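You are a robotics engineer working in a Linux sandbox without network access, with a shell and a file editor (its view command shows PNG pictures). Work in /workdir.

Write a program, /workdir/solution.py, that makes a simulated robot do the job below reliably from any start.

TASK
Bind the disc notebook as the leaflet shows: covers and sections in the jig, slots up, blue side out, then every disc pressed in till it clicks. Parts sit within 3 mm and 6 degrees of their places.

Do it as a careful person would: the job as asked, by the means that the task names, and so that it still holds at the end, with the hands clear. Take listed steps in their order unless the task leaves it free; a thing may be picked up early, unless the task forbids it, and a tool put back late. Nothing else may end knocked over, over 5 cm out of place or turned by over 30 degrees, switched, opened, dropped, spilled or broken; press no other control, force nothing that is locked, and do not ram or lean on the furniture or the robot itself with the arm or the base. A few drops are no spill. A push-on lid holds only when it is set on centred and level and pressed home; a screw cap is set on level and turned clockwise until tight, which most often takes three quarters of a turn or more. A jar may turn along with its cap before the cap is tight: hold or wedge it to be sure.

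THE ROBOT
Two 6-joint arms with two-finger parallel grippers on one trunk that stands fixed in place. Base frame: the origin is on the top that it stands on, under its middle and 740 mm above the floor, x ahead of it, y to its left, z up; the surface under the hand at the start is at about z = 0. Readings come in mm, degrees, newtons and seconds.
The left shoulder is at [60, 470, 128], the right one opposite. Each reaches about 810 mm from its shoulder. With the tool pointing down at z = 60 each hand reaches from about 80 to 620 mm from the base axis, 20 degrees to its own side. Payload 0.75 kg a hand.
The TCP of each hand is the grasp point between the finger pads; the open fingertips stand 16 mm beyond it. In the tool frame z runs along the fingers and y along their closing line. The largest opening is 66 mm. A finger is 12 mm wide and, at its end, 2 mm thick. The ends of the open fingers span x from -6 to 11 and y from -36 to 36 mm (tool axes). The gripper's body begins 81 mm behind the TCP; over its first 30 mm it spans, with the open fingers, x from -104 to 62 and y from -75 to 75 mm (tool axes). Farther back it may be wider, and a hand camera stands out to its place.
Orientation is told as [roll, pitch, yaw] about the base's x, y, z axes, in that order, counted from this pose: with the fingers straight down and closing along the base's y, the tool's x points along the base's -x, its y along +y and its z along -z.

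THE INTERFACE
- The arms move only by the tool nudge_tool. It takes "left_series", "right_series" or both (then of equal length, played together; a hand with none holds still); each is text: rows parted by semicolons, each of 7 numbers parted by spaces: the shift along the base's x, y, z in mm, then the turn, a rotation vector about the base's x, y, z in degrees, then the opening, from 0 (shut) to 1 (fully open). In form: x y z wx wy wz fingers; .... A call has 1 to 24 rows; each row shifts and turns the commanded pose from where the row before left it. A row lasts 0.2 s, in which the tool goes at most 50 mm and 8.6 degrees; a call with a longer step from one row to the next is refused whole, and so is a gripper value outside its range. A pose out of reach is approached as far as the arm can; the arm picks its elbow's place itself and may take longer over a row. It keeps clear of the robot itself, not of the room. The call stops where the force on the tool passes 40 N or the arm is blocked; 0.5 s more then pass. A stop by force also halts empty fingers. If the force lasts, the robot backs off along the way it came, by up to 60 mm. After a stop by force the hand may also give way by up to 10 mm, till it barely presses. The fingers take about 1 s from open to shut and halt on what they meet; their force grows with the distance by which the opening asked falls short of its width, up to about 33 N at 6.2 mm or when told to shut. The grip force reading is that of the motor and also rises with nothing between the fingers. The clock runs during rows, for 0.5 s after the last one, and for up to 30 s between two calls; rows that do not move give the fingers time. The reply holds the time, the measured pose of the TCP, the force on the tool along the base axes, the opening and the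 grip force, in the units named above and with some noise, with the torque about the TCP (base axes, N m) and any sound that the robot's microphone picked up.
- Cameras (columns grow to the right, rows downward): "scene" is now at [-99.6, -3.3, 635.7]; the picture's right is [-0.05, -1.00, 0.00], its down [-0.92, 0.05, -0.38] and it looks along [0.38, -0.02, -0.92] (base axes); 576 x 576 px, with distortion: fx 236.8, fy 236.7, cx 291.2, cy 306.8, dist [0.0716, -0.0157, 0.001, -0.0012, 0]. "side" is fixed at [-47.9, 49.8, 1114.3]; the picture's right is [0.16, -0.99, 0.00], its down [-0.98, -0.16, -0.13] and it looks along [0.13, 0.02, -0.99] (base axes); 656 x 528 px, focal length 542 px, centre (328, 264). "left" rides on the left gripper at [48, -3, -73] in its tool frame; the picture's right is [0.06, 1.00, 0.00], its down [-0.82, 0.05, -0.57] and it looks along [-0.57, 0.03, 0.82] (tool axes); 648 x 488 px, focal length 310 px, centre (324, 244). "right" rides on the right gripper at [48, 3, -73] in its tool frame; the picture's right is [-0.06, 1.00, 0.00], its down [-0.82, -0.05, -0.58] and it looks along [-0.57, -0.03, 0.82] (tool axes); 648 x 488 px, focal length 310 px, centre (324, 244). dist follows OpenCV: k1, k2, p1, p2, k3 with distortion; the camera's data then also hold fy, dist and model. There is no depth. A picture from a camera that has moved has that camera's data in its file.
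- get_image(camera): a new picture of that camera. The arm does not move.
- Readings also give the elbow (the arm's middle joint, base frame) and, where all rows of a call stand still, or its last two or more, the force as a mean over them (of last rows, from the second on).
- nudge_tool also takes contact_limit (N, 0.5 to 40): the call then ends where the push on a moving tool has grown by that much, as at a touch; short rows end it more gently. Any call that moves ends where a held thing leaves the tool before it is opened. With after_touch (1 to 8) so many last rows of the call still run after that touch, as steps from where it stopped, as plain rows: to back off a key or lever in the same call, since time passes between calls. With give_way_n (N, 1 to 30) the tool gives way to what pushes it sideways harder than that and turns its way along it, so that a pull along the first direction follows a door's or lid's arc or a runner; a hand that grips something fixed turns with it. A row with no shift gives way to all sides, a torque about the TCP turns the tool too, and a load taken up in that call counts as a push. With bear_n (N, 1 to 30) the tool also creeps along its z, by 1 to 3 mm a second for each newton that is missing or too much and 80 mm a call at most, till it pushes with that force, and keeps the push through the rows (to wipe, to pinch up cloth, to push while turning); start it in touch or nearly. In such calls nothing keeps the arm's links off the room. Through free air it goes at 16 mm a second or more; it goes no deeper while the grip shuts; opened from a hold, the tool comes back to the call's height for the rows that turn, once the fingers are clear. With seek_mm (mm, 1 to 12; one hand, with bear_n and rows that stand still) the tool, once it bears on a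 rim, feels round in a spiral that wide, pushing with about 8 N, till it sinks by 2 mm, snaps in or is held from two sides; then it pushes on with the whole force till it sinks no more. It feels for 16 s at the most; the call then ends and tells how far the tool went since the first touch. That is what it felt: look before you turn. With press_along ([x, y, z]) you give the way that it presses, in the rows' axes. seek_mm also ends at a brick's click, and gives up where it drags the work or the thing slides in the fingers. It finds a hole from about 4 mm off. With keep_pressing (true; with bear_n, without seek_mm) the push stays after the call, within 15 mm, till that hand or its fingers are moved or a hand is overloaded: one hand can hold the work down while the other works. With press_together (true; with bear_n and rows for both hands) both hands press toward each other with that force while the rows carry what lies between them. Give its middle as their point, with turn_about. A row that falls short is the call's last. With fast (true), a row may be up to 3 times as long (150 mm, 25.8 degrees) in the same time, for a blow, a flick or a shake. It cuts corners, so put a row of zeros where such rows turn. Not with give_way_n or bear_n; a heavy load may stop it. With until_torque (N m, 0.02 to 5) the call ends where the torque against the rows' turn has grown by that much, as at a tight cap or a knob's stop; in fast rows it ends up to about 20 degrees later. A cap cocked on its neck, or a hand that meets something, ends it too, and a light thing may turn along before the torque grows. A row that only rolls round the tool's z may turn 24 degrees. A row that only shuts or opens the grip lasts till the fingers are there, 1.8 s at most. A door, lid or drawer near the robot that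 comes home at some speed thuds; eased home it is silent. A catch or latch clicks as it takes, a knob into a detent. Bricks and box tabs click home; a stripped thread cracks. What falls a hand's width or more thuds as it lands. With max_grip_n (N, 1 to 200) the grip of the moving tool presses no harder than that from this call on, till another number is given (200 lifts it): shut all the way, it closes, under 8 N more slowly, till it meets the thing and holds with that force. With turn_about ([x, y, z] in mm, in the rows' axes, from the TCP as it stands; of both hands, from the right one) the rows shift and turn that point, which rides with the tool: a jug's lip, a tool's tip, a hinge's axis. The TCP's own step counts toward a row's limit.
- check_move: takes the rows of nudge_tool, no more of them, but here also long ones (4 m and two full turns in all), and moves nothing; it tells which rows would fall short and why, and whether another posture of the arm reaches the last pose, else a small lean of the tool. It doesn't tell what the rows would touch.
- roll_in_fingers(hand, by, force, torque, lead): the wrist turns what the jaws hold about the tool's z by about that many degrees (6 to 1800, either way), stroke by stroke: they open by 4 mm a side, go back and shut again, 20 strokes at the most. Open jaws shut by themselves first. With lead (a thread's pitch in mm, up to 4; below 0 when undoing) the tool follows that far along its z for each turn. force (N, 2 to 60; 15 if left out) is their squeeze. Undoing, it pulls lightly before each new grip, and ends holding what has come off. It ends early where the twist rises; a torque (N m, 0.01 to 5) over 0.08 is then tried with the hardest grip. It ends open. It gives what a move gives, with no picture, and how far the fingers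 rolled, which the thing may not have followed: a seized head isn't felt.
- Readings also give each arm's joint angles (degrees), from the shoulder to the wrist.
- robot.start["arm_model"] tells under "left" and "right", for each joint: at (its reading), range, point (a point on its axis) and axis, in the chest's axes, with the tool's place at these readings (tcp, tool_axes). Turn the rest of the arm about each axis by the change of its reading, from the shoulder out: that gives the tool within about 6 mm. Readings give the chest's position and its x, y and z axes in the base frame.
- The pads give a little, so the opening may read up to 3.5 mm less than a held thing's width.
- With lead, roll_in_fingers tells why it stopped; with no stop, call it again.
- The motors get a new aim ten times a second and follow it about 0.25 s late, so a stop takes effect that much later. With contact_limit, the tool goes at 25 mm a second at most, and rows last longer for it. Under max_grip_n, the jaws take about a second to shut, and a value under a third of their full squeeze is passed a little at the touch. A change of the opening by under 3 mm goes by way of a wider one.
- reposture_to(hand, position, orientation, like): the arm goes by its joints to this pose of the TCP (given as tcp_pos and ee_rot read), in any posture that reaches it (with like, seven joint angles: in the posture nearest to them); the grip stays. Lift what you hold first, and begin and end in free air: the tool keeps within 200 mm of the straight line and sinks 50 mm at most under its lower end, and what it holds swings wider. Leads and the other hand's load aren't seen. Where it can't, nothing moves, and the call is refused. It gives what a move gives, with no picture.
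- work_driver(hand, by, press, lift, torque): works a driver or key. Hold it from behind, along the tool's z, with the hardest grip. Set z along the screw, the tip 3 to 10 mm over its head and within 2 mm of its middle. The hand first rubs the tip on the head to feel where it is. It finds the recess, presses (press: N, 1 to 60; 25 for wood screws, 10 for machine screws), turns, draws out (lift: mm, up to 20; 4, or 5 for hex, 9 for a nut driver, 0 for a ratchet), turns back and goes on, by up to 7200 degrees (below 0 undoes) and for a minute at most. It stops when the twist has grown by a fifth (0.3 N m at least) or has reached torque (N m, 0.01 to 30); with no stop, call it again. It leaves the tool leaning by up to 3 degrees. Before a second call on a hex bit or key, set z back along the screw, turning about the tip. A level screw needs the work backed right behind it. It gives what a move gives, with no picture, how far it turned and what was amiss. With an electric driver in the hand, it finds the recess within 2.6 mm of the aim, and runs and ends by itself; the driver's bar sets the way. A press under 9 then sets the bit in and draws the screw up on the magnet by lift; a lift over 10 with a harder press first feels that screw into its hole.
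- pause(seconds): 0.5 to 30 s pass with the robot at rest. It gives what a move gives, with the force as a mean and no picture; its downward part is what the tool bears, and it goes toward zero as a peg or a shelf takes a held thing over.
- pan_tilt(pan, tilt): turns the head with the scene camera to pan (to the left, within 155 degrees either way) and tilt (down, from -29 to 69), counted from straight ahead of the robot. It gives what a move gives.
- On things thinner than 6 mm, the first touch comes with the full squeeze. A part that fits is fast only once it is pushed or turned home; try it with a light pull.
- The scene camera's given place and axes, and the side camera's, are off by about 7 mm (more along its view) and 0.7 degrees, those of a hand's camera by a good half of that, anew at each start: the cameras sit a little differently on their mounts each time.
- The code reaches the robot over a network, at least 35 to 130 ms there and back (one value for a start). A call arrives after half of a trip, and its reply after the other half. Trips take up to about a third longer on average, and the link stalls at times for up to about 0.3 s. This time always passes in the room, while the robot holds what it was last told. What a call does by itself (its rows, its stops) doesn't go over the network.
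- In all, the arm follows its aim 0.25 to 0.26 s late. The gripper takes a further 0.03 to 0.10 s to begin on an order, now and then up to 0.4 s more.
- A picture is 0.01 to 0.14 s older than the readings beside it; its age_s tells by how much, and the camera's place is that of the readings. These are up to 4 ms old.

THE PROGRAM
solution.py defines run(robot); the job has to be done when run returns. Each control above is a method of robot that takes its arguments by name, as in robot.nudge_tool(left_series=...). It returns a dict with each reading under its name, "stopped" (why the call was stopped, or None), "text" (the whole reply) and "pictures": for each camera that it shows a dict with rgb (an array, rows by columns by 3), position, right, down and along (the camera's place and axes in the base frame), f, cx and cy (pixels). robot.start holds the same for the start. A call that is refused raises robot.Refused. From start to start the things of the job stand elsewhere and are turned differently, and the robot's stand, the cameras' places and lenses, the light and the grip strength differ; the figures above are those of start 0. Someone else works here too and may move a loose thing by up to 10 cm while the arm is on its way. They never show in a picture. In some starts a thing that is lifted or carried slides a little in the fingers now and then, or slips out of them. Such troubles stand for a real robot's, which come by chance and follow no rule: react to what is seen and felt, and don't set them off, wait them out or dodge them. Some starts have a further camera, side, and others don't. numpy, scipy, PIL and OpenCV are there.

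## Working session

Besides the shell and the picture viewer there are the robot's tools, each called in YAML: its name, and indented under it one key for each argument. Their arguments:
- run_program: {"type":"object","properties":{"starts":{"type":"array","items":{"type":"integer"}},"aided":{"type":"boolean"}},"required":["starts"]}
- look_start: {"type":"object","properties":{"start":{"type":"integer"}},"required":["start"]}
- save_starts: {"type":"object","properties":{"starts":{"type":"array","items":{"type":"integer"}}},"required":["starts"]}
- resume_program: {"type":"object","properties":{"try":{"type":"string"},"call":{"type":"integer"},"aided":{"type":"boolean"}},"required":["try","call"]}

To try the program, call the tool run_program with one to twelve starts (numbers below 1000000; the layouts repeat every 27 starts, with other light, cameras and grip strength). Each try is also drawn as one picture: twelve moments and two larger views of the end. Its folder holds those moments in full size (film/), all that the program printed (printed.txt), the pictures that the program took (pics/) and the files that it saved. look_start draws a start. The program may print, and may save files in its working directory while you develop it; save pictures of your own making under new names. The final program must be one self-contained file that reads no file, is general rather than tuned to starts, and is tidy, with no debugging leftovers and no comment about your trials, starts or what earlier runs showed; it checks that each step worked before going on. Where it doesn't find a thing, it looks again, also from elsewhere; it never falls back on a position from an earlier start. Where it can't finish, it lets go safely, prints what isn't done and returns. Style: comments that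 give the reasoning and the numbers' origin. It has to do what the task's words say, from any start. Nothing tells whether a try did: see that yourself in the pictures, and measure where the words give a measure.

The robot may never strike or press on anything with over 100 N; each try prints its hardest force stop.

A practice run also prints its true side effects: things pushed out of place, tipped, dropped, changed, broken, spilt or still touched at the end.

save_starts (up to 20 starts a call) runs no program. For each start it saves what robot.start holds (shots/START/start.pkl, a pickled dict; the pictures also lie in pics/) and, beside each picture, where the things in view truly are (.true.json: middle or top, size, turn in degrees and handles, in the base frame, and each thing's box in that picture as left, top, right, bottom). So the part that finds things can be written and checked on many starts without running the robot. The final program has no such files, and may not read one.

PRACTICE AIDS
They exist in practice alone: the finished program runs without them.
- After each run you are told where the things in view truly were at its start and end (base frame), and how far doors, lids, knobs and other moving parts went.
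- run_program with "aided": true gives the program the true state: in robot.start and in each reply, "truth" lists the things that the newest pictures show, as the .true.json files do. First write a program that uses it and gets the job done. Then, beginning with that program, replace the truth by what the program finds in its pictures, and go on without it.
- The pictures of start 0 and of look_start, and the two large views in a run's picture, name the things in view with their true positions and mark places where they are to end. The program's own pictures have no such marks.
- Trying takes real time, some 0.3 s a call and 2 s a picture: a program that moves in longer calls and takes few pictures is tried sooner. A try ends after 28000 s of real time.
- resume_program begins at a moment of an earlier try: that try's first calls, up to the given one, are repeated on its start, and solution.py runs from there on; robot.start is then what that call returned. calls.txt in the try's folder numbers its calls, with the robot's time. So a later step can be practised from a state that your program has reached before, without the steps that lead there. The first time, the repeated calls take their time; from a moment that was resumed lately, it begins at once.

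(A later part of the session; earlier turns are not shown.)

```bash
cd /workdir; cat src/a_core.py
```

```text
"""Bind the disc notebook: five sheets from the rack into the jig, then seven discs into their notches.

The head finds the jig, the rack and the disc stand. The arms' readings are off by more than a notch
allows (about 2 mm), so each arm is first calibrated by looking at the jig from several poses.
The hand on the rack's side then stacks the sheets, from the black cover to the blue one, while the
other hand's camera watches. That other hand then presses the discs in, each until it is heard to
click. Every part is sighted afresh before it is gripped, and checked once it is in place.
"""
import contextlib
import itertools
from collections import namedtuple

import cv2
import numpy as np
from scipy.optimize import least_squares, linear_sum_assignment
from scipy.spatial import ConvexHull
from scipy.spatial.transform import Rotation


class Unfinished(Exception):
    """A step could not be done; the message says which."""


class Blocked(Unfinished):
    """A move through what should have been free air was stopped."""


class Slipped(Unfinished):
    """What the hand held has left it."""


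# ------------------------------------------------------------------ geometry
# Millimetres and degrees throughout. A pose is a 4 x 4 matrix.

def turn(vector):
    return cv2.Rodrigues(np.radians(np.asarray(vector, float)))[0]


def turn_of(R):
    """Rotation vector of R (not meant for half turns)."""
    axis = np.array([R[2, 1] - R[1, 2], R[0, 2] - R[2, 0], R[1, 0] - R[0, 1]]) / 2
    sine = np.linalg.norm(axis)
    return axis * (np.degrees(np.arctan2(sine, (np.trace(R) - 1) / 2)) / max(sine, 1e-12))


def pose(position=(0, 0, 0), R=None):
    T = np.eye(4)
    T[:3, 3] = position
    if R is not None:
        T[:3, :3] = R
    return T


def upright(x, y, z, yaw):
    return pose((x, y, z), turn((0, 0, yaw)))


def twist(x):
    return pose(x[:3], turn(x[3:]))


def inverse(T):
    return pose(-T[:3, :3].T @ T[:3, 3], T[:3, :3].T)


def carry(T, points):
    return np.asarray(points, float) @ T[:3, :3].T + T[:3, 3]


def gap(A, B):
    """Shift and turn, in the outer frame, that take pose A to pose B."""
    return np.r_[B[:3, 3] - A[:3, 3], turn_of(B[:3, :3] @ A[:3, :3].T)]


def shifted(T, x):
    """Pose T shifted, and turned about its own origin, in the outer frame."""
    return pose(T[:3, 3] + x[:3], turn(x[3:]) @ T[:3, :3] if len(x) > 3 else T[:3, :3])


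def raised(T, dz):
    return shifted(T, (0, 0, dz))


def at_height(T, z):
    return raised(T, z - T[2, 3])


def yaw_of(T):
    return np.degrees(np.arctan2(T[1, 0], T[0, 0]))


def unit(v):
    v = np.asarray(v, float)
    return v / np.maximum(np.linalg.norm(v, axis=-1, keepdims=True), 1e-12)


def lattice(xs, ys, zs):
    return np.array(list(itertools.product(xs, ys, zs)), float)


def tool_pose(position, ahead, lean=0.0):
    """Fingers down with the camera looking toward `ahead`; `lean` swings the fingers that way too."""
    x = -unit([ahead[0], ahead[1], 0])
    z = np.array([0, 0, -1.0])
    y = np.cross(z, x)
    return pose(position, turn(-lean * y) @ np.column_stack([x, y, z]))


def tips_at(position, ahead, lean=0.0):
    """The same, but with the middle of the fingertips at `position`."""
    return tool_pose(position, ahead, lean) @ pose((-PAD_X, 0, -TIP))


# ---------------------------------------------------------------------- arms

JOINTS = [0, 1, 3, 4, 5, 6]         # the third of the seven listed joints is a dummy
FULL_OPENING = 66.0
TIP = 16.0                          # the fingertips stand this far beyond the TCP
PAD_X = 2.7                         # the middle of the fingertip, along the tool's x
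# Both in degrees for each joint, measured as the lag behind the aim in slow moves there and back:
# half the difference, and the mean for each mm that a degree of the joint lifts the tool.
DEAD_BAND = np.array([0.3, 0.68, 0.5, 0.18, 0.16, 0.25])
SAG = np.array([0, 0.105, 0.085, 0, 0, 0])


class Link:
    """The robot's interface, with the newest readings."""

    def __init__(self, robot):
        self.robot = robot
        self.now = robot.start
        self.clicks = 0

    def call(self, name, **arguments):
        reply = getattr(self.robot, name)(**arguments)
        self.clicks += any(word in str(reply.get('heard')) for word in ('snap', 'click'))
        if 'left_tcp_pos' in reply:
            self.now = reply
        return reply

    def picture(self, camera):
        return self.call('get_image', camera=camera)['pictures'][camera]


class Arm:
    """One arm, commanded in true poses.

    Two errors lie between a command and the fingers. Friction leaves each joint short of its
    aim by a dead band, which the readings show and `move` adds in advance. The joints' zeros are
    off, which only pictures show; `adjust` fills in `zeros` and `mount`.
    """

    def __init__(self, link, side):
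        self.link, self.side = link, side
        start = link.now
        model = start['arm_model'][side]
        chest = pose(start['chest position'], np.array(start['chest axes']).T)
        self.at = np.array(model['at'])[JOINTS]
        self.limits = np.array(model['range'])[JOINTS]
        self.points = carry(chest, np.array(model['point'])[JOINTS])
        self.axes = unit(np.array(model['axis'])[JOINTS] @ chest[:3, :3].T)
        left, _, right = np.linalg.svd(np.array(model['tool_axes']).T)
        self.tool_at = chest @ pose(model['tcp'], left @ right)
        self.zeros = np.zeros(6)
        self.mount = self.fitted_mount = inverse(self.read_pose()) @ camera_pose(start['pictures'][side])
        self.opening = FULL_OPENING
        self.held_width = 0.0
        # The motors' aim is plan + sag + slack. `bias` is the learnt part of the sag, and `slack`
        # swings across the dead band with the joint's direction.
        self.plan = self.joints()
        self.aim = self.joints()
        self.bias, self.slack = np.zeros(6), np.zeros(6)
        self.anchored = False

    def reading(self, name):
        return self.link.now[f'{self.side}_{name}']

    def read_pose(self):
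        roll, pitch, yaw = self.reading('ee_rot')
        R = turn((0, 0, yaw)) @ turn((0, pitch, 0)) @ turn((roll, 0, 0)) @ np.diag([-1.0, 1, -1])
        return pose(self.reading('tcp_pos'), R)

    def chain(self, q):
        """Tool pose and Jacobian (per degree) at joint angles q."""
        T, points, axes = np.eye(4), [], []
        for axis, point, angle in zip(self.axes, self.points, q - self.at):
            points.append(carry(T, point))
            axes.append(T[:3, :3] @ axis)
            R = turn(axis * angle)
            T = T @ pose(point - R @ point, R)
        T = T @ self.tool_at
        return T, np.vstack([np.radians(np.cross(axes, T[:3, 3] - np.array(points))).T, np.array(axes).T])

    def solve(self, T, q, low=-np.inf, high=np.inf):
        """Joint angles for tool pose T, on the same branch as q. At a bound, the tool's direction gives way."""
        q = np.clip(q, low, high)
        weights = np.array([1, 1, 1, 0.5, 0.5, 0.5])
        for _ in range(40):
            now, jacobian = self.chain(q)
            jacobian, miss = jacobian * weights[:, None], gap(now, T) * weights
            for _ in range(3):
                step = np.linalg.solve(jacobian.T @ jacobian + 1e-4 * np.eye(6), jacobian.T @ miss)
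                held = ((q <= low) & (step < 0)) | ((q >= high) & (step > 0))
                if not held.any():
                    break
                jacobian[:, held] = 0
            largest = np.abs(step).max()
            q = np.clip(q + step * min(1.0, 15 / max(largest, 1e-9)), low, high)
            if largest < 1e-3:
                break
        return q

    def joints_for(self, T, near=None):
        """The joint readings for a true tool pose, 4 degrees inside the limits and with the elbow bent.

        The posture is the one nearest to the readings `near`, by default the present one.
        """
        near = self.plan if near is None else near
        low, high = (self.limits + (4, -4)).T
        low[2] = 28.0       # the arm is straight at about 9
        return self.solve(T, near + self.zeros, low + self.zeros, high + self.zeros) - self.zeros

    def joints(self):
        # The pose is read more finely than the joint angles, so these are worked out from it.
        return self.solve(self.read_pose(), np.array(self.reading('joint angles'))[JOINTS])

    def pose(self):
        return self.chain(self.joints() + self.zeros)[0]

    def reaches(self, T):
        return np.abs(gap(self.chain(self.joints_for(T) + self.zeros)[0], T)).max() < 0.1

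    def loaded(self, q):
        """The aim under which the arm sags to joint angles q."""
        return q + self.bias + SAG * self.chain(q)[1][2]

    def anchor(self):
        """Set the motors' aim outright, in free air: rows only shift it, from a start that no reading tells."""
        T = raised(self.read_pose(), 6)     # about the sag
        try:
            self.link.call('reposture_to', hand=self.side, position=T[:3, 3].tolist(),
                           orientation=list(self.reading('ee_rot')), like=list(self.reading('joint angles')))
        except self.link.robot.Refused:
            return
        self.plan, self.slack, self.anchored = self.joints(), np.zeros(6), True
        self.aim = self.solve(T, self.plan)

    def rows(self, steps):
        text = '; '.join(' '.join(f'{v:.3f}' for v in (*step, self.opening / FULL_OPENING)) for step in steps)
        return {f'{self.side}_series': text}

    def clears(self, T):
        """Whether the robot would let the hand go to a pose: it stops short of its own body."""
        step = gap(self.chain(self.aim)[0], self.chain(self.loaded(self.joints_for(T)))[0])
        return 'fall short' not in self.link.call('check_move', **self.rows([step]))['text']

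    def send(self, aims):
        """Play a list of joint aims as rows. Returns False if the call was stopped or fell short."""
        steps, last = [], self.chain(self.aim)[0]
        for aim in aims:
            T = self.chain(aim)[0]
            step = gap(last, T)
            parts = int(max(np.linalg.norm(step[:3]) / 49, np.linalg.norm(step[3:]) / 8.4)) + 1
            steps += [step / parts] * parts
            last = T
        self.aim = aims[-1]
        for first in range(0, len(steps), 24):
            reply = self.link.call('nudge_tool', **self.rows(steps[first:first + 24]))
            done = not reply['stopped'] and 'out of reach' not in reply['text']
            if not done:
                # A stop puts the aim on the reading; a row that falls short leaves it where it got to.
                self.plan, self.slack, self.anchored = self.joints(), np.zeros(6), False
                self.aim = self.plan if reply['stopped'] else self.loaded(self.plan)
                break
        if self.reading('opening') < 0.4 * self.held_width or (self.held_width and 'left the tool' in reply['text']):
            # The robot may tell of the loss only in the next call and stop that, so it is one that stands still.
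            self.grip(12)
            raise Slipped(f'a part slipped out of the {self.side} hand')
        return done

    def aim_for(self, q):
        """The next aim on a planned path; a joint that turns back crosses its dead band first."""
        self.slack = np.clip(self.slack + 8 * (q - self.plan), -DEAD_BAND, DEAD_BAND)
        self.plan = q
        return self.loaded(q) + self.slack

    def planned(self):
        return self.chain(self.plan + self.zeros)[0]

    def line(self, goal, step):
        """Aims for a straight line to a true tool pose, eased at both ends."""
        here = self.planned()
        whole = gap(here, goal)
        count = int(1.3 * max(np.linalg.norm(whole[:3]) / step, np.linalg.norm(whole[3:]) / 7)) + 2
        parts = np.arange(1, count + 1) / count
        return [self.aim_for(self.joints_for(shifted(here, whole * part)))
                for part in 0.4 * parts + 0.3 * (1 - np.cos(np.pi * parts))]

    def push(self, *goals, step):
        """Go through true tool poses, `step` mm a row at most. Returns False if the call ended early."""
        aims = [aim for goal in goals for aim in self.line(goal, step)]
        return self.send(aims + aims[-1:])

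    def learn(self, share):
        """In free air, what the joints are short of the plan is more sag, of 2 degrees at most."""
        self.bias = np.clip(self.bias + share * (self.plan - self.joints()), -2, 2)

    def move(self, *goals, step=30.0):
        """Go through true tool poses in free air."""
        if not self.push(*goals, step=step):
            raise Blocked(f'the {self.side} hand was stopped on its way')
        self.learn(np.where(np.abs(self.slack) == DEAD_BAND, 0.7, 0.4))
        if not self.anchored and self.pose()[2, 3] > 190:
            self.anchor()

    def swing(self, goal, near):
        """Go to a pose by the joints, into the posture nearest to `near`; a long turn then stays in their range."""
        stations = np.linspace(self.plan, self.joints_for(goal, near), 5)[1:]
        self.move(*(self.chain(q + self.zeros)[0] for q in stations))

    def settle(self, goal, within=0.7):
        """Go to a pose exactly, in free air, ready to go on downward.

        A joint's lag repeats only if it always comes in from the same side, so each try backs
        every joint off by a quarter degree and brings it in again, slowly. Height may be three
        times as far off as `within`.
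        """
        q = self.joints_for(goal)
        down = np.linalg.solve(self.chain(q)[1], [0, 0, -1, 0, 0, 0])
        way = np.where(down < 0, -1, 1)
        back = q - 0.25 * way - 2 * down
        for gain in (1.0, 0.6, 0.5, 0.5, 0.5, 0.5):
            aims = self.line(self.chain(back + self.zeros)[0], 20)
            self.plan, self.slack = q, way * DEAD_BAND
            first, last = self.loaded(back) - self.slack, self.loaded(q) + self.slack
            done = self.send(aims + list(np.linspace(first, last, 6)) + [last])
            miss = gap(self.pose(), self.planned())
            if not done or (gain < 1 and np.linalg.norm(miss[:3]) > 8):
                raise Blocked(f'something held the {self.side} hand back')
            if np.linalg.norm(miss[:3] * (1, 1, 1 / 3)) < within and np.linalg.norm(miss[3:]) < 0.3 + 0.3 * within:
                return
            self.learn(gain)

    def lower(self, goal, step=6.0):
        """Go down to a pose where something may be in the way. Returns False if the hand is held up.

        The arm gives about 1 mm per newton, so stages of 18 mm keep the force low; in free air it
        ends up to 6 mm off.
        """
        start = self.planned()
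        whole = gap(start, goal)
        stages = int(np.linalg.norm(whole[:3]) / 18) + 1
        for part in np.arange(1, stages + 1) / stages:
            if not self.push(shifted(start, whole * part), step=step):
                return False
            if gap(self.pose(), self.planned())[:3] @ unit(whole[:3]) > 8:
                return False
        return True

    def grip(self, opening):
        self.opening, self.held_width = opening, 0.0
        self.send([self.aim] * 3)
        return self.reading('opening')

    def take(self, thickness):
        """Shut the fingers and say whether they hold something this thick (the pads give up to 3.5 mm)."""
        width = self.grip(0)
        if max(0.6, thickness - 3.5) <= width <= thickness + 1:
            self.held_width = width
        return self.held_width > 0

    def solids(self):
        """What the fingers hide from another camera."""
        return placed(self.pose(), [solid(corners) for corners in finger_corners(self.reading('opening'))])

    def look(self):
        """A picture from the hand's camera, placed by the calibrated arm, with the fingers masked."""
        view = View(self.link.picture(self.side), self.pose() @ self.mount)
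        view.hidden = view.covered_by(carry(self.pose(), finger_corners(self.reading('opening'))))
        return view


# ------------------------------------------------------------------ pictures

def camera_pose(picture):
    left, _, right = np.linalg.svd(np.column_stack([picture[k] for k in ('right', 'down', 'along')]))
    return pose(picture['position'], left @ right)


class View:
    """A picture with its camera. `hidden` marks pixels that must not be used."""

    def __init__(self, picture, T=None):
        self.T = camera_pose(picture) if T is None else T
        self.focal = np.array([picture['f'], picture.get('fy', picture['f'])])
        self.centre = np.array([picture['cx'], picture['cy']]) - 0.5
        self.rgb = np.asarray(picture['rgb'])
        if picture.get('dist') is not None and np.any(picture['dist']):
            K = np.array([[self.focal[0], 0, self.centre[0]], [0, self.focal[1], self.centre[1]], [0, 0, 1]])
            self.rgb = cv2.undistort(self.rgb, K, np.array(picture['dist'], float))
        # The root evens out contrast between lit and shaded parts.
        self.soft = cv2.GaussianBlur(np.sqrt(self.rgb.astype(np.float32)), (0, 0), 0.6)
        self.hidden = np.zeros(self.rgb.shape[:2], bool)

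    def project(self, points):
        local = (points - self.T[:3, 3]) @ self.T[:3, :3]
        return local[..., :2] / np.maximum(local[..., 2:], 1.0) * self.focal + self.centre

    def shows(self, pixels, margin=3):
        height, width = self.hidden.shape
        inside = (pixels > margin).all(-1) & (pixels < [width - 1 - margin, height - 1 - margin]).all(-1)
        return inside & ~at_pixels(self.hidden, pixels)

    def covered_by(self, bodies):
        """Mask of the pixels on and just around convex bodies, each given by its corners."""
        mask = np.zeros(self.hidden.shape, np.uint8)
        for corners in bodies:
            cv2.fillConvexPoly(mask, cv2.convexHull(np.round(self.project(corners)).astype(np.int32)), 1)
        return cv2.dilate(mask, np.ones((9, 9))) > 0


def at_pixels(image, pixels):
    columns = np.clip(pixels[..., 0] + 0.5, 0, image.shape[1] - 1).astype(np.intp)
    rows = np.clip(pixels[..., 1] + 0.5, 0, image.shape[0] - 1).astype(np.intp)
    return image[rows, columns]


def between_pixels(image, pixels):
    pixels = pixels.astype(np.float32)
    return cv2.remap(image, pixels[..., 0], pixels[..., 1], cv2.INTER_LINEAR, borderMode=cv2.BORDER_REPLICATE)


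def solid(corners):
    """A convex body as the planes that bound it."""
    return np.unique(np.round(ConvexHull(np.array(corners, float)).equations, 5), axis=0)


def box(xs, ys, zs):
    return solid(list(itertools.product(xs, ys, zs)))


def ring(radius, sides):
    """Corners of a closed polygon in the xy plane that stands for a circle."""
    angles = np.linspace(0, 2 * np.pi, sides + 1)
    return radius * (1 + 3.3 / sides ** 2) * np.column_stack([np.cos(angles), np.sin(angles), 0 * angles])


def path(corners):
    return list(zip(corners, corners[1:]))


def placed(T, solids):
    return [planes @ inverse(T) for planes in solids]


def blocked(points, eye, solids):
    """Which points are hidden from the eye. The solids shrink a little so as not to hide their own edges."""
    result = np.zeros(len(points), bool)
    for planes in solids:
        height = points @ planes[:, :3].T + planes[:, 3] + 0.2
        slope = (eye - points) @ planes[:, :3].T
        crossing = -height / np.where(np.abs(slope) < 1e-9, 1e-9, slope)
        enters = np.where(slope <= -1e-9, crossing, 0).max(1)
        leaves = np.where(slope > -1e-9, crossing, 1).min(1)
        result |= np.maximum(enters, 0) < np.minimum(leaves, 1)
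    return result


def clearance(points, solids):
    """How far, at least, the points stay outside the solids."""
    return min((points @ planes[:, :3].T + planes[:, 3]).max(1).min() for planes in solids)


class Shape:
    """A thing's edges, as points with directions, and the solids that make it up."""

    def __init__(self, edges, solids=(), spacing=4.0):
        points, directions, labels = [], [], []
        for label, (a, b) in enumerate(np.array(edges, float)):
            count = max(2, min(int(np.linalg.norm(b - a) / spacing), 32))
            points += [a + (b - a) * (k + 1) / (count + 1) for k in range(count)]
            directions += [unit(b - a)] * count
            labels += [label] * count
        self.points, self.directions, self.labels = np.array(points), np.array(directions), np.array(labels)
        self.solids = list(solids)

    def outline(self, view, T, others=()):
        """The edge points that this view shows: their numbers, pixels and normals in the picture."""
        points = carry(T, self.points)
        pixels = view.project(points)
        seen = np.flatnonzero(view.shows(pixels))
        seen = seen[~blocked(points[seen], view.T[:3, 3], placed(T, self.solids) + list(others))]
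        along = view.project(points[seen] + self.directions[seen] @ T[:3, :3].T) - pixels[seen]
        return seen, pixels[seen], unit(along[:, ::-1] * [1, -1])


def find_edges(view, pixels, normals, reach):
    """Offset along each normal to the strongest edge nearby, and that edge's contrast."""
    offsets = np.arange(-reach - 1, reach + 1.01, 0.5)
    line = pixels[:, None] + normals[:, None] * offsets[:, None]
    sideways = (normals[:, ::-1] * [1, -1])[:, None]
    profile = sum(between_pixels(view.soft, line + k * sideways) for k in (-1.5, 0, 1.5)) / 3
    slope, offsets = np.linalg.norm(profile[:, 2:] - profile[:, :-2], axis=2), offsets[1:-1]
    peak = (slope[:, 1:-1] >= slope[:, 2:]) & (slope[:, 1:-1] > slope[:, :-2])
    best = np.argmax(peak * slope[:, 1:-1] * np.exp(-(offsets[1:-1] / reach) ** 2), 1)
    each = np.arange(len(pixels))
    before, top, after = (slope[each, best + k] for k in range(3))
    vertex = 0.25 * (before - after) / np.minimum(before - 2 * top + after, -1e-6)
    return offsets[best + 1] + np.clip(vertex, -0.5, 0.5), top * peak[each, best]


Fit = namedtuple('Fit', 'T share covariance')


def track(views, shape, T, spread, reaches=(6, 4, 3, 2, 2), others=(), prior=None):
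    """Fit a shape's pose to the edges in the views.

    `spread` is how far the pose may lie from `prior` (by default the first guess T), along and
    about the shape's own axes. The fit holds the pose, the share of edge points that met an edge,
    and the pose's covariance on those axes for edges that are good to a pixel.
    """
    prior = T if prior is None else prior
    stiffness = 1 / np.asarray(spread, float) ** 2
    for reach in reaches:
        matches = []
        for view in views:
            seen, pixels, normals = shape.outline(view, T, others)
            if len(seen):
                offsets, contrast = find_edges(view, pixels, normals, reach)
                matches.append((view, shape.points[seen], pixels + normals * offsets[:, None], normals, contrast))
        if not matches:
            return Fit(T, 0.0, np.diag(1 / stiffness))
        contrast = np.concatenate([m[4] for m in matches])

        def misses(at):
            return np.concatenate([((v.project(carry(at, p)) - q) * n).sum(1) for v, p, q, n, _ in matches])

        for _ in range(4):
            miss = misses(T)
            jacobian = np.array([misses(T @ twist(1e-3 * e)) - miss for e in np.eye(6)]).T / 1e-3
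            # Faint edges (wood grain) count little, and far ones hardly at all.
            weight = np.clip(contrast / 0.6, 0, 1) ** 2 / (1 + (3 * miss / reach) ** 2) ** 2
            drift = gap(np.eye(4), inverse(prior) @ T)
            covariance = np.linalg.inv(jacobian.T @ (jacobian * weight[:, None]) + np.diag(stiffness))
            T = T @ twist(-covariance @ (jacobian.T @ (weight * miss) + stiffness * drift))
    return Fit(T, float(np.mean((np.abs(misses(T)) < 0.8) & (contrast > 0.25))), covariance)
```

```bash
cd /workdir; cat src/b_things.py src/e_job.py
```

```text
# -------------------------------------------------------------------- things
# Sizes are measured on the parts themselves. The jig's frame lies on the table under its middle:
# x along the slot, y across it, z up.

PLATE = (125.0, 45.0, 10.0)         # half length, half width and top of the jig's base plate
SLOT = (89.8, 12.6, 53.0)           # half length, half width and top of the slot's straight part
MOUTH = (94.7, 17.5, 65.5)          # the same where the lead-ins end, at the jig's top
WALL = (101.6, 24.5)                # half length and half width over the walls
SCREWS = np.array([(a * 114.2, b * 31.9, 11.6) for a in (1, -1) for b in (1, -1)])
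SCREW_RADIUS = 4.0
FLOOR = 12.0                        # the slot's floor

SHEET_HALF, SHEET_HEIGHT = 89.0, 100.0
NOTCHES = 25.0 * np.arange(-3, 4)   # the seven slots along a sheet's top edge
# The leaflet's steps 2 to 6, from the back of the notebook to its front, with their thickness.
SHEETS = {'black': 2.0, 'yellow': 6.0, 'white': 6.0, 'pink': 6.0, 'blue': 2.0}
TOP = FLOOR + SHEET_HEIGHT          # the sheets' top edges, in the jig and in the rack alike
RACK_PITCH = 45.0                   # the spacing of the rack's bays
RACK_PLATE = (69.5, 114.5, 11.0)    # half length, half width and top of the rack's base plate
FIN = (59.6, 7.75, 41.5)            # half length, width and top of the fins, which stand 1 mm off their sheet

DISC_RADIUS, DISC_THICKNESS = 18.0, 5.0
DISC_HEIGHT, SEAT = 32.0, TOP + 7   # a disc's middle in the stand, and at the bottom of a notch
# The stand's pockets: a row of four and a row of three, with the discs' axes along the rows.
POCKETS = np.array([(x, -35.0, DISC_HEIGHT) for x in (-60, -20, 20, 60)]
                   + [(x, 35.0, DISC_HEIGHT) for x in (-40, 0, 40)])
STAND = (84.7, 62.0, 12.0)          # half length, half width and top of the stand's plate
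FRAME = ((8.0, 20.0), (3.2, 15.8))  # half width and half length of a pocket's frame, outside and inside
FRAME_TOP = 21.0


def jig_shape():
    (px, py, pz), (sx, sy, sz), (mx, my, top), (wx, wy) = PLATE, SLOT, MOUTH, WALL
    edges, solids = [], [box((-px, px), (-py, py), (0, pz))]
    for a in (1, -1):
        solids.append(solid([(a * x, y, z) for y in (wy, -wy)
                             for x, z in ((sx, pz), (wx, pz), (wx, top), (mx, top), (sx, sz))]))
        solids.append(solid([(x, a * y, z) for x in (sx, -sx)
                             for y, z in ((sy, pz), (wy, pz), (wy, top), (my, top), (sy, sz))]))
        edges += [[(a * x, -y, z), (a * x, y, z)]
                  for x, y, z in (PLATE, (wx, wy, top), (mx, wy, top), (wx, wy, pz), (sx, wy, sz))]
        edges += [[(-x, a * y, z), (x, a * y, z)] for x, y, z in (PLATE, (sx, wy, top), (sx, my, top), (wx, wy, pz))]
        for b in (1, -1):
            corners = [(wx, wy, pz), (wx, wy, top), (mx, wy, top), (sx, wy, sz), (sx, wy, top), (sx, my, top),
                       SLOT, (sx, sy, sz - 20)]
            edges += path(np.array(corners) * (a, b, 1))
    for screw in SCREWS:
        edges += path(screw + ring(SCREW_RADIUS, 8))
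    return Shape(edges, solids)


def finger_shape():
    """The outline of the open fingers, in the tool frame: tip, far edge and near edge."""
    edges = []
    for s in (-1, 1):
        edges += [[(7.75, s * 33, TIP), (-2.3, s * 33, TIP)], [(-2.3, s * 33, TIP), (-9.5, s * 33, TIP - 45)],
                  [(7.75, s * 34, TIP), (13.5, s * 39.3, TIP - 22)]]
    return Shape(edges, spacing=1.0)


def finger_corners(opening):
    """The corners of the two tapering fingers, in the tool frame."""
    # A finger's extent along the tool's x, and outward from its pad, at its tip and at its root.
    sections = [((-2.3, 7.75), (0, 1.5), TIP), ((-25, 29), (0, 21), TIP - 80)]
    return np.array([[(x, s * (opening / 2 + y), z) for xs, ys, z in sections for x in xs for y in ys]
                     for s in (1, -1)])


def sheet_parts(colour, middle=0.0, top=0.0):
    """A sheet's edges and solids, with the middle of its slotted edge at y = middle and z = top."""
    faces, bottom = (middle - SHEETS[colour] / 2, middle + SHEETS[colour] / 2), top - SHEET_HEIGHT
    edges, stops = [], np.r_[-SHEET_HALF, NOTCHES, SHEET_HALF]
    for y in faces:
        edges += [[(a + 1, y, top), (b - 1, y, top)] for a, b in zip(stops, stops[1:])]
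        edges += path([(-SHEET_HALF, y, top - 3), (-SHEET_HALF, y, bottom), (SHEET_HALF, y, bottom),
                       (SHEET_HALF, y, top - 3)])
    return edges, [box((-SHEET_HALF, SHEET_HALF), faces, (bottom, top))]


def block_parts(blocks):
    """The top outlines and the solids of boxes, each given by its spans along x, y and z."""
    edges = [edge for xs, ys, zs in blocks for edge in path(lattice(xs, ys, zs[1:])[[0, 1, 3, 2, 0]].tolist())]
    return edges, [box(*block) for block in blocks]


def rack_shape(bays, colours):
    """The rack (bays: each colour's bay number) with the sheets of the given colours in it."""
    (px, py, pz), (fx, width, fz) = RACK_PLATE, FIN
    blocks = [((-px, px), (-py, py), (0, pz))]
    for colour, side in itertools.product(bays, (1, -1)):
        inner = RACK_PITCH * bays[colour] + side * (SHEETS[colour] / 2 + 1)
        blocks.append(((-fx, fx), (inner, inner + side * width), (pz, fz)))
    edges, solids = block_parts(blocks)
    for colour in colours:
        sheet_edges, sheet_solids = sheet_parts(colour, RACK_PITCH * bays[colour], TOP)
        solids += sheet_solids
        if SHEETS[colour] > 3:      # the thin covers lean by 2 degrees, to either side
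            edges += sheet_edges
    return Shape(edges, solids, spacing=5.0)


def disc_solid(T):
    """A disc about the x axis of a pose."""
    circle, half = np.roll(ring(DISC_RADIUS, 16), 1, axis=1), (DISC_THICKNESS / 2, 0, 0)
    return solid(carry(T, np.r_[circle + half, circle - half]))


def stand_shape(pockets):
    """The stand, with discs in the given pockets."""
    px, py, pz = STAND
    frames = [((x - a, x + a), (y - b, y + b), (pz, FRAME_TOP)) for x, y, _ in POCKETS for a, b in FRAME]
    edges, solids = block_parts([((-px, px), (-py, py), (0, pz))] + frames)
    return Shape(edges, solids + [disc_solid(pose(middle)) for middle in POCKETS[pockets]])


JIG = jig_shape()
DISC_CROWN = lattice([0], (-8, -4, 0, 4, 8), (11, 14))           # points within a disc, clear of the stand
SHEET = {colour: Shape(*sheet_parts(colour), spacing=3.0) for colour in SHEETS}
TABS = lattice(np.r_[-84, NOTCHES[1:] - 12.5, 84], [0], [0])      # a sheet's top edge between its notches
FACE = lattice(np.linspace(-SHEET_HALF, SHEET_HALF, 20), [0], np.linspace(-SHEET_HEIGHT, 0, 12))
FINGERS = finger_shape()
GRIPPER_BODY = lattice((-104, 75), (-75, 75), (-220, -70))       # its corners, with the camera


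# ------------------------------------------------------------------- the job

TRAVEL = 235.0      # TCP height for long moves: over the sheets, and the hand's body over the leaflet (265 mm)
CARRY = TOP + 22    # a carried sheet's lower edge
GRIP_DEPTH = 25.0   # how far the fingertips reach down a sheet: well past its notches, 11 mm deep
BITE = 22.0         # how far they reach over the edge of a fallen sheet
TURNING = 325.0     # TCP height at which a sheet held by a corner can be turned any way above the others
DISC_OPENING = 31   # clears a disc that leans 11 mm aside in its pocket, and the neighbours, 40 mm off
ROOMY = 168.0       # from this far off the base's axis the hand fits over a disc with little or no tilt
# The lean keeps the wrist within reach when a sheet is held high over the jig.
SHEET_GRIP = tips_at((0, 0, -GRIP_DEPTH), (-1, 0), 18)


def edge_grips():
    """Grips on a fallen sheet, along its slotted edge and down one end, each with its lean."""
    places = ([(x, 0, 0) for x in (-75, -60, -30, 0, 30, 60, 75)]
              + [(SHEET_HALF, 0, z) for z in (-2, -15, -30, -50, -70, -85, -98)])
    for place, lean in itertools.product(places, range(-30, 136, 15)):
        grip = tips_at(place, (-1, 0), lean) @ pose((0, 0, BITE))
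        x, _, z = carry(grip, (PAD_X, 0, TIP))
        if -90 < z < -13 and abs(x) < SHEET_HALF - 13:
            yield grip, lean


def disc_grip(lean=0.0):
    """The fingertips go 2 mm past a disc's middle, and so stay 5 mm above the sheets."""
    return tips_at((0, 0, -2), (0, 1), lean)


class Bench:
    """The two arms and what is known of the things on the table.

    The jig's frame is turned so that its x points to the rack's end of it, and the rack's x points
    the same way.
    """

    def __init__(self, robot):
        self.link = Link(robot)
        self.arms = {side: Arm(self.link, side) for side in ('left', 'right')}
        self.sightings = []
        self.jig = self.rack = self.stand = self.bays = self.sheet_side = self.disc_side = None
        self.front = None                       # the side of the jig (+1 or -1 along y) that blue will face
        self.watch = np.eye(4)                  # corrects the watching hand's camera to the jig
        self.stacked = []
        self.pockets = list(range(len(POCKETS)))
        self.bound = []
        self.slid = np.zeros(3)                 # how far the hand has slid the stand
        self.pack = np.zeros(2)                 # the white section's top edge in the jig's frame, as last seen
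        self.source = None                      # the tool's pose where the held part was taken, and its lift
        self.last_pocket = None

    @property
    def sheet_arm(self):
        return self.arms[self.sheet_side]

    @property
    def disc_arm(self):
        return self.arms[self.disc_side]

    @property
    def outward(self):
        """The jig's side (+1 or -1 along y) that is away from the robot."""
        return np.sign(self.jig[0, 1])

    def at_jig(self, position, ahead, lean=0.0):
        """A tool pose given in the jig's frame."""
        return self.jig @ tool_pose(position, ahead, lean)

    def rise(self, arm):
        """Straight up, until the hand and what it holds are above the sheets."""
        arm.move(raised(arm.planned(), max(TRAVEL - 12 - arm.planned()[2, 3], 0)), step=20)

    def park(self, arm):
        """Up, then out to the arm's own side, where it hides nothing from the head."""
        if arm.planned()[2, 3] < TRAVEL - 20:
            self.rise(arm)
        arm.swing(tool_pose((260, 440 if arm.side == 'left' else -440, TRAVEL + 30), (1, 0)), arm.at)

    def head_views(self):
        """The head's view straight ahead and, for as long as the caller goes on, to the sides."""
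        for pan, tilt in ((0, 68), (30, 68), (-30, 68), (0, 55), (60, 68), (-60, 68)):
            if np.abs(np.subtract(self.link.now['head pan, tilt'], (pan, tilt))).max() > 2:
                self.link.call('pan_tilt', pan=pan, tilt=tilt)
            yield View(self.link.picture('scene'))

    def survey(self):
        """Find the jig, the rack and the stand, and share out the work between the arms."""
        for arm in self.arms.values():
            arm.anchor()
            self.park(arm)
        best = [(0.0,)] * 3     # for each of them, its best match as a share of a sure one, and what was found
        for view in self.head_views():
            jig = jig_candidates(view)[0]
            rack, bays, coloured = find_rack(view, list(SHEETS))
            stand, red = find_stand([view], self.pockets)
            found = (edge_evidence(view, JIG, jig) / 0.5, jig), (coloured / 0.55, rack, bays), (red / 0.8, stand)
            best = [max(pair, key=lambda item: item[0]) for pair in zip(best, found)]
            note('survey', [item[0] for item in found], bays)
            if min(item[0] for item in best) > 1:
                break
        if min(item[0] for item in best) < 0.6:
            raise Unfinished('the jig, the sheets and the discs were not all found')
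        (_, jig), (_, self.rack, self.bays), (_, self.stand) = best
        self.jig = upright(*jig[:2, 3], 0, yaw_of(jig))
        self.sheet_side, self.disc_side = ('left', 'right')[::1 if self.rack[1, 3] > self.stand[1, 3] else -1]
        if carry(inverse(self.jig), self.rack[:3, 3])[0] < 0:
            self.jig = self.jig @ upright(0, 0, 0, 180)
        if self.rack[:3, 0] @ self.jig[:3, 0] < 0:
            self.rack = self.rack @ upright(0, 0, 0, 180)
            self.bays = {colour: -bay for colour, bay in self.bays.items()}

    def sight_jig(self, arm, goal):
        """Look at the jig from a pose, and keep the sighting if its edges fit."""
        arm.move(goal)
        view = arm.look()
        fit = lock_on_jig(view, self.jig)
        note('sight', fit.share)
        if fit.share > 0.68:
            self.sightings.append((arm.side, arm.joints(), inverse(view.T) @ fit.T, fit.covariance))

    def calibrate(self, arm, end, first_picture):
        """Look at the jig from several poses over the arm's own end of it (+1 or -1 along x)."""
        pictures = [first_picture, self.link.picture(arm.side)]
        arm.move(self.at_jig((end * 150, 0, TRAVEL + 15), (-end, 0)), step=45)
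        pictures.append(self.link.picture(arm.side))
        arm.move(self.at_jig((end * 90, 0, 220), (-end, 0)))
        pictures.append(self.link.picture(arm.side))
        arm.mount = arm.fitted_mount = fit_mount(pictures, arm.mount)
        outward = self.outward
        # Place along and across the jig, height, swing to the side and lean: like the poses of the work.
        looks = [self.at_jig((end * along, outward * across, z), (-end, outward * sideways), lean)
                 for along, across, z, sideways, lean in
                 ((90, 0, 220, 0, 0), (110, 30, 190, -0.25, 10), (70, 0, 175, 0.25, -8), (140, 15, 190, 0, 24),
                  (60, 20, 185, -0.1, 0), (85, 0, 175, 0.1, 5))]
        if arm is self.disc_arm:
            looks += [self.at_jig((end * along, outward * across, z), (0, outward))
                      for along, across, z in ((40, 0, 200), (-40, 10, 180), (0, 25, 170))]
        for rise in (0, 12, 24):
            for goal in looks:
                self.sight_jig(arm, raised(goal, rise))
            while self.sightings:
                self.jig, misfit = adjust(self.arms, self.sightings, self.jig)
                note('jig', self.jig[:2, 3], yaw_of(self.jig), misfit, arm.zeros, gap(arm.fitted_mount, arm.mount))
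                if misfit.max() < 2.5:
                    break
                del self.sightings[np.argmax(misfit)]
            if sum(side == arm.side for side, *_ in self.sightings) >= len(looks) - 1:
                arm.move(self.at_jig((end * 200, outward * 15, 230), (-end, 0)))
                return
        raise Unfinished(f'the {arm.side} hand did not get a clear sight of the jig')
```

```bash
cd /workdir; cat src/f_sheets.py src/z_run.py
```

```text
    # ---------------------------------------------------------------- sheets

    def in_rack(self):
        return [colour for colour in SHEETS if colour not in self.stacked]

    def bay(self, colour):
        return self.rack @ pose((0, RACK_PITCH * self.bays[colour], TOP))

    def over_rack(self, y):
        """The tool's pose for looking along the sheets in the rack, from y across it."""
        return self.rack @ tool_pose((60, y, TOP + 83), (-1, 0))

    def seek_rack(self):
        """Find the rack again, from the head, after someone has moved it."""
        self.park(self.sheet_arm)
        for view in self.head_views():
            rack, _, fit = find_rack(view, self.in_rack(), self.bays, (self.rack, 120, 40))
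            note('seek rack', rack[:2, 3], yaw_of(rack), fit)
            if fit > 0.35:
                self.rack = rack
                break
        self.sheet_arm.move(self.rack @ tool_pose((60, 0, TRAVEL), (-1, 0)), step=45)

    def sight_rack(self, bay, aside):
        """Look into the rack from `aside` mm to both sides of a bay, and fit its pose. Returns the two views."""
        arm, left = self.sheet_arm, self.in_rack()
        arm.opening = FULL_OPENING
        for _ in range(4):
            views = []
            for y in (aside, -aside):
                arm.move(self.over_rack(RACK_PITCH * bay + y))
                views.append(arm.look())
            for shift, angle in ((24, 8), (110, 32)):
                starts = [find_rack(view, left, self.bays, (self.rack, shift, angle))[0] for view in views]
                fit = best_track(views, rack_shape(self.bays, left), starts + [self.rack], (6, 6, 0.7, 0.3, 0.3, 3),
                                 (3, 3, 0, 0, 0, 1), 0.75, tries=10)
                if fit.share > 0.65:        # the many parallel edges give a wrong pose a share of up to a half
                    break
            note('rack', fit.T[:3, 3], yaw_of(fit.T), fit.share)
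            if fit.share > 0.48:
                self.rack = upright(*fit.T[:2, 3], 0, yaw_of(fit.T))
                return views
            self.seek_rack()
        raise Unfinished('the rack was not found')

    def read_rack(self):
        """Tell from close by which sheet stands in which bay, and which way the blue side faces."""
        both = self.sight_rack(0, 25)
        solids = placed(self.rack, rack_shape(self.bays, SHEETS).solids)
        face = lattice(np.arange(-80, 81, 10), [3.5], (-15, -25, -35))

        def inward(bay):
            return -1 if bay > 0 else 1

        def match(views, colour, bay, points):
            return colour_at(views, colour, carry(self.rack, points * (1, inward(bay), 1) + (0, RACK_PITCH * bay, TOP)),
                             solids)

        # The blue cover's inside is as pale as the white section, so the top edges count as well.
        scores = [[match(both, colour, bay, face) + match(both, colour, bay, TABS) for bay in range(-2, 3)]
                  for colour in SHEETS]
        self.bays = dict(zip(SHEETS, (linear_sum_assignment(scores, maximize=True)[1] - 2).tolist()))
        # From 70 mm aside, the face shows over its neighbour even if the cover leans away.
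        bay = self.bays['blue']
        self.sheet_arm.move(self.over_rack(RACK_PITCH * bay + 70 * inward(bay)))
        blue = match([self.sheet_arm.look()], 'blue', bay, face)
        self.front = inward(bay) if blue > 0.4 else -inward(bay)
        note('front', self.front, blue, self.bays, np.array(scores).ravel())

    def sight_sheet(self, colour, aside):
        """A sheet's pose in the rack, stood upright, or None if it is not there."""
        views = self.sight_rack(self.bays[colour], aside)
        # In its bay a sheet can lean by 2 degrees and slide lengthwise.
        starts = [self.bay(colour) @ pose((x, y, 0), turn((-0.6 * y, 0, 0)))
                  for x, y in ((0, 0), (0, 2.5), (0, -2.5), (15, 0), (-15, 0))]
        others = placed(self.rack, rack_shape(self.bays, [c for c in self.in_rack() if c != colour]).solids)
        fit = best_track(views, SHEET[colour], starts, (4, 3, 0.7, 2, 0.3, 0.7), (2, 2, 0, 1, 0, 0.3), 0.8,
                         others, tries=10, prior=self.bay(colour))
        match = colour_at(views, colour, carry(fit.T, TABS))
        note(colour, gap(np.eye(4), inverse(self.bay(colour)) @ fit.T), fit.share, match)
        return upright(*fit.T[:2, 3], TOP, yaw_of(fit.T)) if fit.share > 0.48 and match > 0.3 else None

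    def hover_over_sheet(self, colour):
        """Bring the open fingers just above a sheet in the rack. Returns the pose in which to grip it."""
        arm = self.sheet_arm
        for aside in (18, 26, 12, 34):
            sheet = self.sight_sheet(colour, aside)
            if sheet is None:
                continue
            arm.opening = 36            # passes between the neighbours, 45 mm to either side
            arm.move(raised(sheet, GRIP_DEPTH + 42) @ SHEET_GRIP)
            arm.settle(raised(sheet, GRIP_DEPTH + 14) @ SHEET_GRIP, 1.0)
            # One last look, in case the rack has been moved meanwhile.
            fit = track([arm.look()], rack_shape(self.bays, self.in_rack()), self.rack, (1.5, 1.5, 1, 0.5, 0.5, 0.7))
            note('last look', gap(self.rack, fit.T), fit.share)
            if fit.share > 0.5:
                return sheet @ SHEET_GRIP
            arm.move(raised(sheet, 90) @ SHEET_GRIP)
        raise Unfinished(f'the {colour} sheet was not found')

    def take_sheet(self, colour):
        arm = self.sheet_arm
        for _ in range(3):
            grip = self.hover_over_sheet(colour)
            if arm.lower(grip, step=10) and arm.take(SHEETS[colour]):
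                note('taken', gap(grip, arm.pose()), arm.held_width)
                self.source = grip, CARRY - FLOOR
                arm.move(raised(grip, 45), raised(grip, CARRY - FLOOR), step=25)
                return
            note('missed', arm.reading('opening'))
            arm.grip(36)
            arm.move(raised(grip, 90))
        raise Unfinished(f'the {colour} sheet could not be gripped')

    def take_post(self):
        """Put the disc hand where its camera sees the jig's front, and tie that camera to the jig."""
        arm, side = self.disc_arm, self.front
        arm.move(self.at_jig((-200, 150 * side, 230), (4, -3 * side), 10),
                 self.at_jig((-200, 150 * side, 115), (4, -3 * side), 27))
        fit = best_track([arm.look()], JIG, [self.jig], (3, 3, 3, 0.4, 0.4, 0.4), (2.5, 2.5, 2.5, 0.3, 0.3, 0.3), 0.8,
                         tries=20, prior=self.jig)
        note('post', gap(self.jig, fit.T), fit.share)
        self.watch = self.jig @ inverse(fit.T) if fit.share > 0.5 else np.eye(4)

    def watching(self):
        view = self.disc_arm.look()
        view.T = self.watch @ view.T
        return view

    def watch_sheet(self, view, colour, expected, starts, spread, kicks):
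        """Track a sheet at the jig in a picture from the watching hand."""
        others = self.sheet_arm.solids() + placed(self.jig, JIG.solids)
        return best_track([view], SHEET[colour], starts, spread, kicks, 0.85, others, tries=25, prior=expected)

    def shows_face(self, view, colour):
        """Whether the foremost sheet in the jig has this colour, judged above the jig's wall."""
        face = lattice(np.arange(-70, 71, 10), [0], (-18, -26, -34))
        return colour_at([view], colour, carry(self.in_slot(0, FLOOR), face)) > 0.35

    def sheet_grip(self, colour, grip):
        """The tool's pose on the held sheet as it is now: it can slide and turn between the pads."""
        view, expected = self.watching(), self.sheet_arm.pose() @ inverse(grip)
        for shifts in ([0], (0, -15, 15, -30, 30, -45, 45)):
            starts = [expected @ twist((x, 0, -slide, 0, tilt, 0))
                      for x, slide, tilt in lattice(shifts, (0, 7, 14, 21), (0, -6, 6))]
            fit = self.watch_sheet(view, colour, expected, starts, (10, 0.8, 10, 0.8, 10, 0.8), (5, 0, 5, 0, 5, 0))
            if fit.share > 0.7:
                break
        change = gap(np.eye(4), inverse(expected) @ fit.T)
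        note('in hand', change, fit.share)
        return inverse(twist(change * (1, 0, 1, 0, 1, 0))) @ grip if fit.share > 0.6 else grip

    def in_slot(self, y, z, lean=0.0):
        """A sheet's pose with its lower edge at y (toward the front) and z, leaning back by `lean`."""
        return self.jig @ pose((0, self.front * y, z), turn((self.front * lean, 0, 0))) @ pose((0, 0, SHEET_HEIGHT))

    def insert_sheet(self, colour):
        """Carry the held sheet to the jig and set it in front of the others."""
        arm, thickness, grip = self.sheet_arm, SHEETS[colour], SHEET_GRIP
        behind = sum(SHEETS[c] for c in self.stacked)
        tight, room = behind + thickness / 2 - SLOT[1], 2 * SLOT[1] - behind - thickness
        if behind:
            # It is let go where the rear fingertip is still above the sheets behind it.
            y, lean, drop = tight + min(0.7 * room, 6.5), 0.7, GRIP_DEPTH + 1
        else:
            # The first cover is too thin to stand, so it is left leaning on the rear wall.
            y, lean, drop = tight + 4.5, 3.5, 2
        # Across first and then along the slot, which keeps well away from the robot's post.
        along = max(carry(inverse(self.jig), arm.pose()[:3, 3])[0], 150)
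        above = self.in_slot(tight + 9, CARRY)
        arm.move(above @ pose((along, 0, 0)) @ grip, above @ grip, step=25)
        for _ in range(3):
            grip = self.sheet_grip(colour, grip)
            arm.settle(self.in_slot(tight + 9, TOP + 8) @ grip, 1.0)
            if arm.lower(self.in_slot(tight + 8, TOP - 14) @ grip, 9):
                arm.move(self.in_slot(y + 1, MOUTH[2] + 16) @ grip, step=12)
                grip = self.sheet_grip(colour, grip)
                arm.settle(self.in_slot(y, MOUTH[2] + 7) @ grip)
                depth = carry(grip, (PAD_X, 0, TIP))[2] + GRIP_DEPTH if behind else 0
                if arm.lower(self.in_slot(y, FLOOR + drop - depth, lean) @ grip):
                    note('lowered', gap(arm.planned(), arm.pose()), arm.reading('contact_force'))
                    self.stacked.append(colour)
                    arm.grip(thickness + 7)
                    arm.move(raised(arm.planned(), GRIP_DEPTH + 22), step=10)
                    return
            note('held up')
            arm.move(raised(arm.planned(), CARRY - carry(arm.planned() @ inverse(grip), (0, 0, -SHEET_HEIGHT))[2]),
                     above @ grip, step=15)
        raise Unfinished(f'the {colour} sheet would not go into the jig')

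    def square_up(self, y):
        """Pinch the sheets in the jig together, which stands them upright with their middle at y."""
        arm = self.sheet_arm
        pinch = self.in_slot(y, FLOOR) @ SHEET_GRIP
        arm.opening = FULL_OPENING
        arm.move(raised(pinch, 50))
        arm.lower(raised(pinch, 8), 9)
        arm.settle(pinch, 0.5)
        arm.grip(0)
        note('pinch', arm.reading('opening'), gap(pinch, arm.pose()))
        arm.grip(sum(SHEETS[c] for c in self.stacked) + 24)
        arm.move(raised(pinch, 55), step=12)

    def press_sheet(self, top):
        """Push down a sheet that has stuck, with the shut fingertips across its top edge. Returns the height felt."""
        arm = self.sheet_arm
        x, y, _ = carry(inverse(self.jig) @ top, (12.5, 0, 0))
        press = self.jig @ tips_at((x, y, TOP), (0, self.outward))
        height = top[2, 3] - TOP + 15
        arm.opening = 0
        arm.move(raised(arm.planned(), height), raised(press, height + 10))
        arm.settle(raised(press, height))
        arm.push(raised(press, -16), step=4)        # about 12 N
        felt = carry(arm.pose(), (PAD_X, 0, TIP))[2]
        note('felt', felt)
        arm.move(raised(press, 45), step=12)
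        return felt

    def seat_sheet(self, colour):
        """Square up the pack, and see that its newest sheet is down and leaves the way in free."""
        pack = sum(SHEETS[c] for c in self.stacked)
        middle = 0.0 if len(self.stacked) == len(SHEETS) else pack / 2 - SLOT[1] + 0.8
        y = middle + (pack - SHEETS[colour]) / 2
        felt_down = False
        for _ in range(5):
            if len(self.stacked) > 1:
                self.square_up(middle)
            starts = [self.in_slot(y + dy, FLOOR + dz, lean) for dy, lean in ((0, 0), (3, 6), (0, -5))
                      for dz in (0, 8, 18)]
            view = self.watching()
            fit = self.watch_sheet(view, colour, self.in_slot(y, FLOOR), starts, (1.5, 4, 5, 4, 1, 0.5),
                                   (0, 2, 4, 2, 0, 0))
            seen = fit.share > 0.57 and self.shows_face(view, colour)
            _, top_y, top_z = carry(inverse(self.jig), fit.T[:3, 3])
            note('seated', self.front * top_y - y, top_z, fit.share, seen)
            tr(self, 'cover', 0); tr(self, 'section', 0)
            # The camera gives the height to about 3 mm; where it is in doubt, the touch decides.
            if seen and top_z > TOP + (8 if felt_down else 3.5):
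                felt_down = self.press_sheet(fit.T) < TOP + 3
            elif seen and (self.front * top_y < y + 5 or colour == 'blue'):
                return
            elif len(self.stacked) == 1:
                self.square_up(middle - 2)
        raise Unfinished(f'the {colour} sheet does not stand in its place')

    def centre_pack(self):
        """Stand the white section over the slot's middle, since the discs take their places from it."""
        arm, aim = self.sheet_arm, 0.0
        for attempt in range(4):
            arm.opening = FULL_OPENING
            arm.move(self.at_jig((85, 0, 190), (-1, 0)))
            (_, y), fit = find_pack(arm.look(), self.jig, self.front, self.pack)
            y *= self.front
            note('pack', y, fit)
            if fit > 0.4 and abs(y) < 1.3 + 0.3 * attempt:
                return
            aim = np.clip(aim - 0.3 * y, -2.5, 2.5)
            self.square_up(aim)

    def place_sheet(self, colour):
        """Bring a sheet from the rack into the jig, starting afresh if the hand is stopped or loses it."""
        arm, lost = self.sheet_arm, False
        for _ in range(6):
            try:
                if not arm.held_width:
                    (self.recover_sheet if lost else self.take_sheet)(colour)
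                if arm.held_width:
                    self.insert_sheet(colour)
            except Blocked:
                note('blocked')
                self.rise(arm)
            except Slipped:
                note('slipped')
                print(f'The {colour} sheet slipped out of the hand.')
                lost = True
                self.rise(arm)
                if self.shows_face(self.watching(), colour):        # it has dropped into the jig
                    self.stacked.append(colour)
            if colour in self.stacked:
                return
        raise Unfinished(f'the {colour} sheet could not be brought into the jig')

    def stack_sheets(self):
        for colour in self.in_rack():
            self.place_sheet(colour)
            self.seat_sheet(colour)
            checkpoint(self, colour)
        self.centre_pack()
        self.park(self.sheet_arm)
        checkpoint(self, 'centred')


def run(robot):
    bench = Bench(robot)
    try:
        bench.bind()
    except (Unfinished, robot.Refused) as trouble:
        print(f'Not done: {trouble}. Sheets not in the jig: {", ".join(bench.in_rack()) or "none"}; '
              f'discs not pressed in: {len(NOTCHES) - len(bench.bound)}.')
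    else:
        print('The notebook is bound: five sheets in order, blue side out, and seven discs clicked in.')
    finally:
        bench.withdraw()
```

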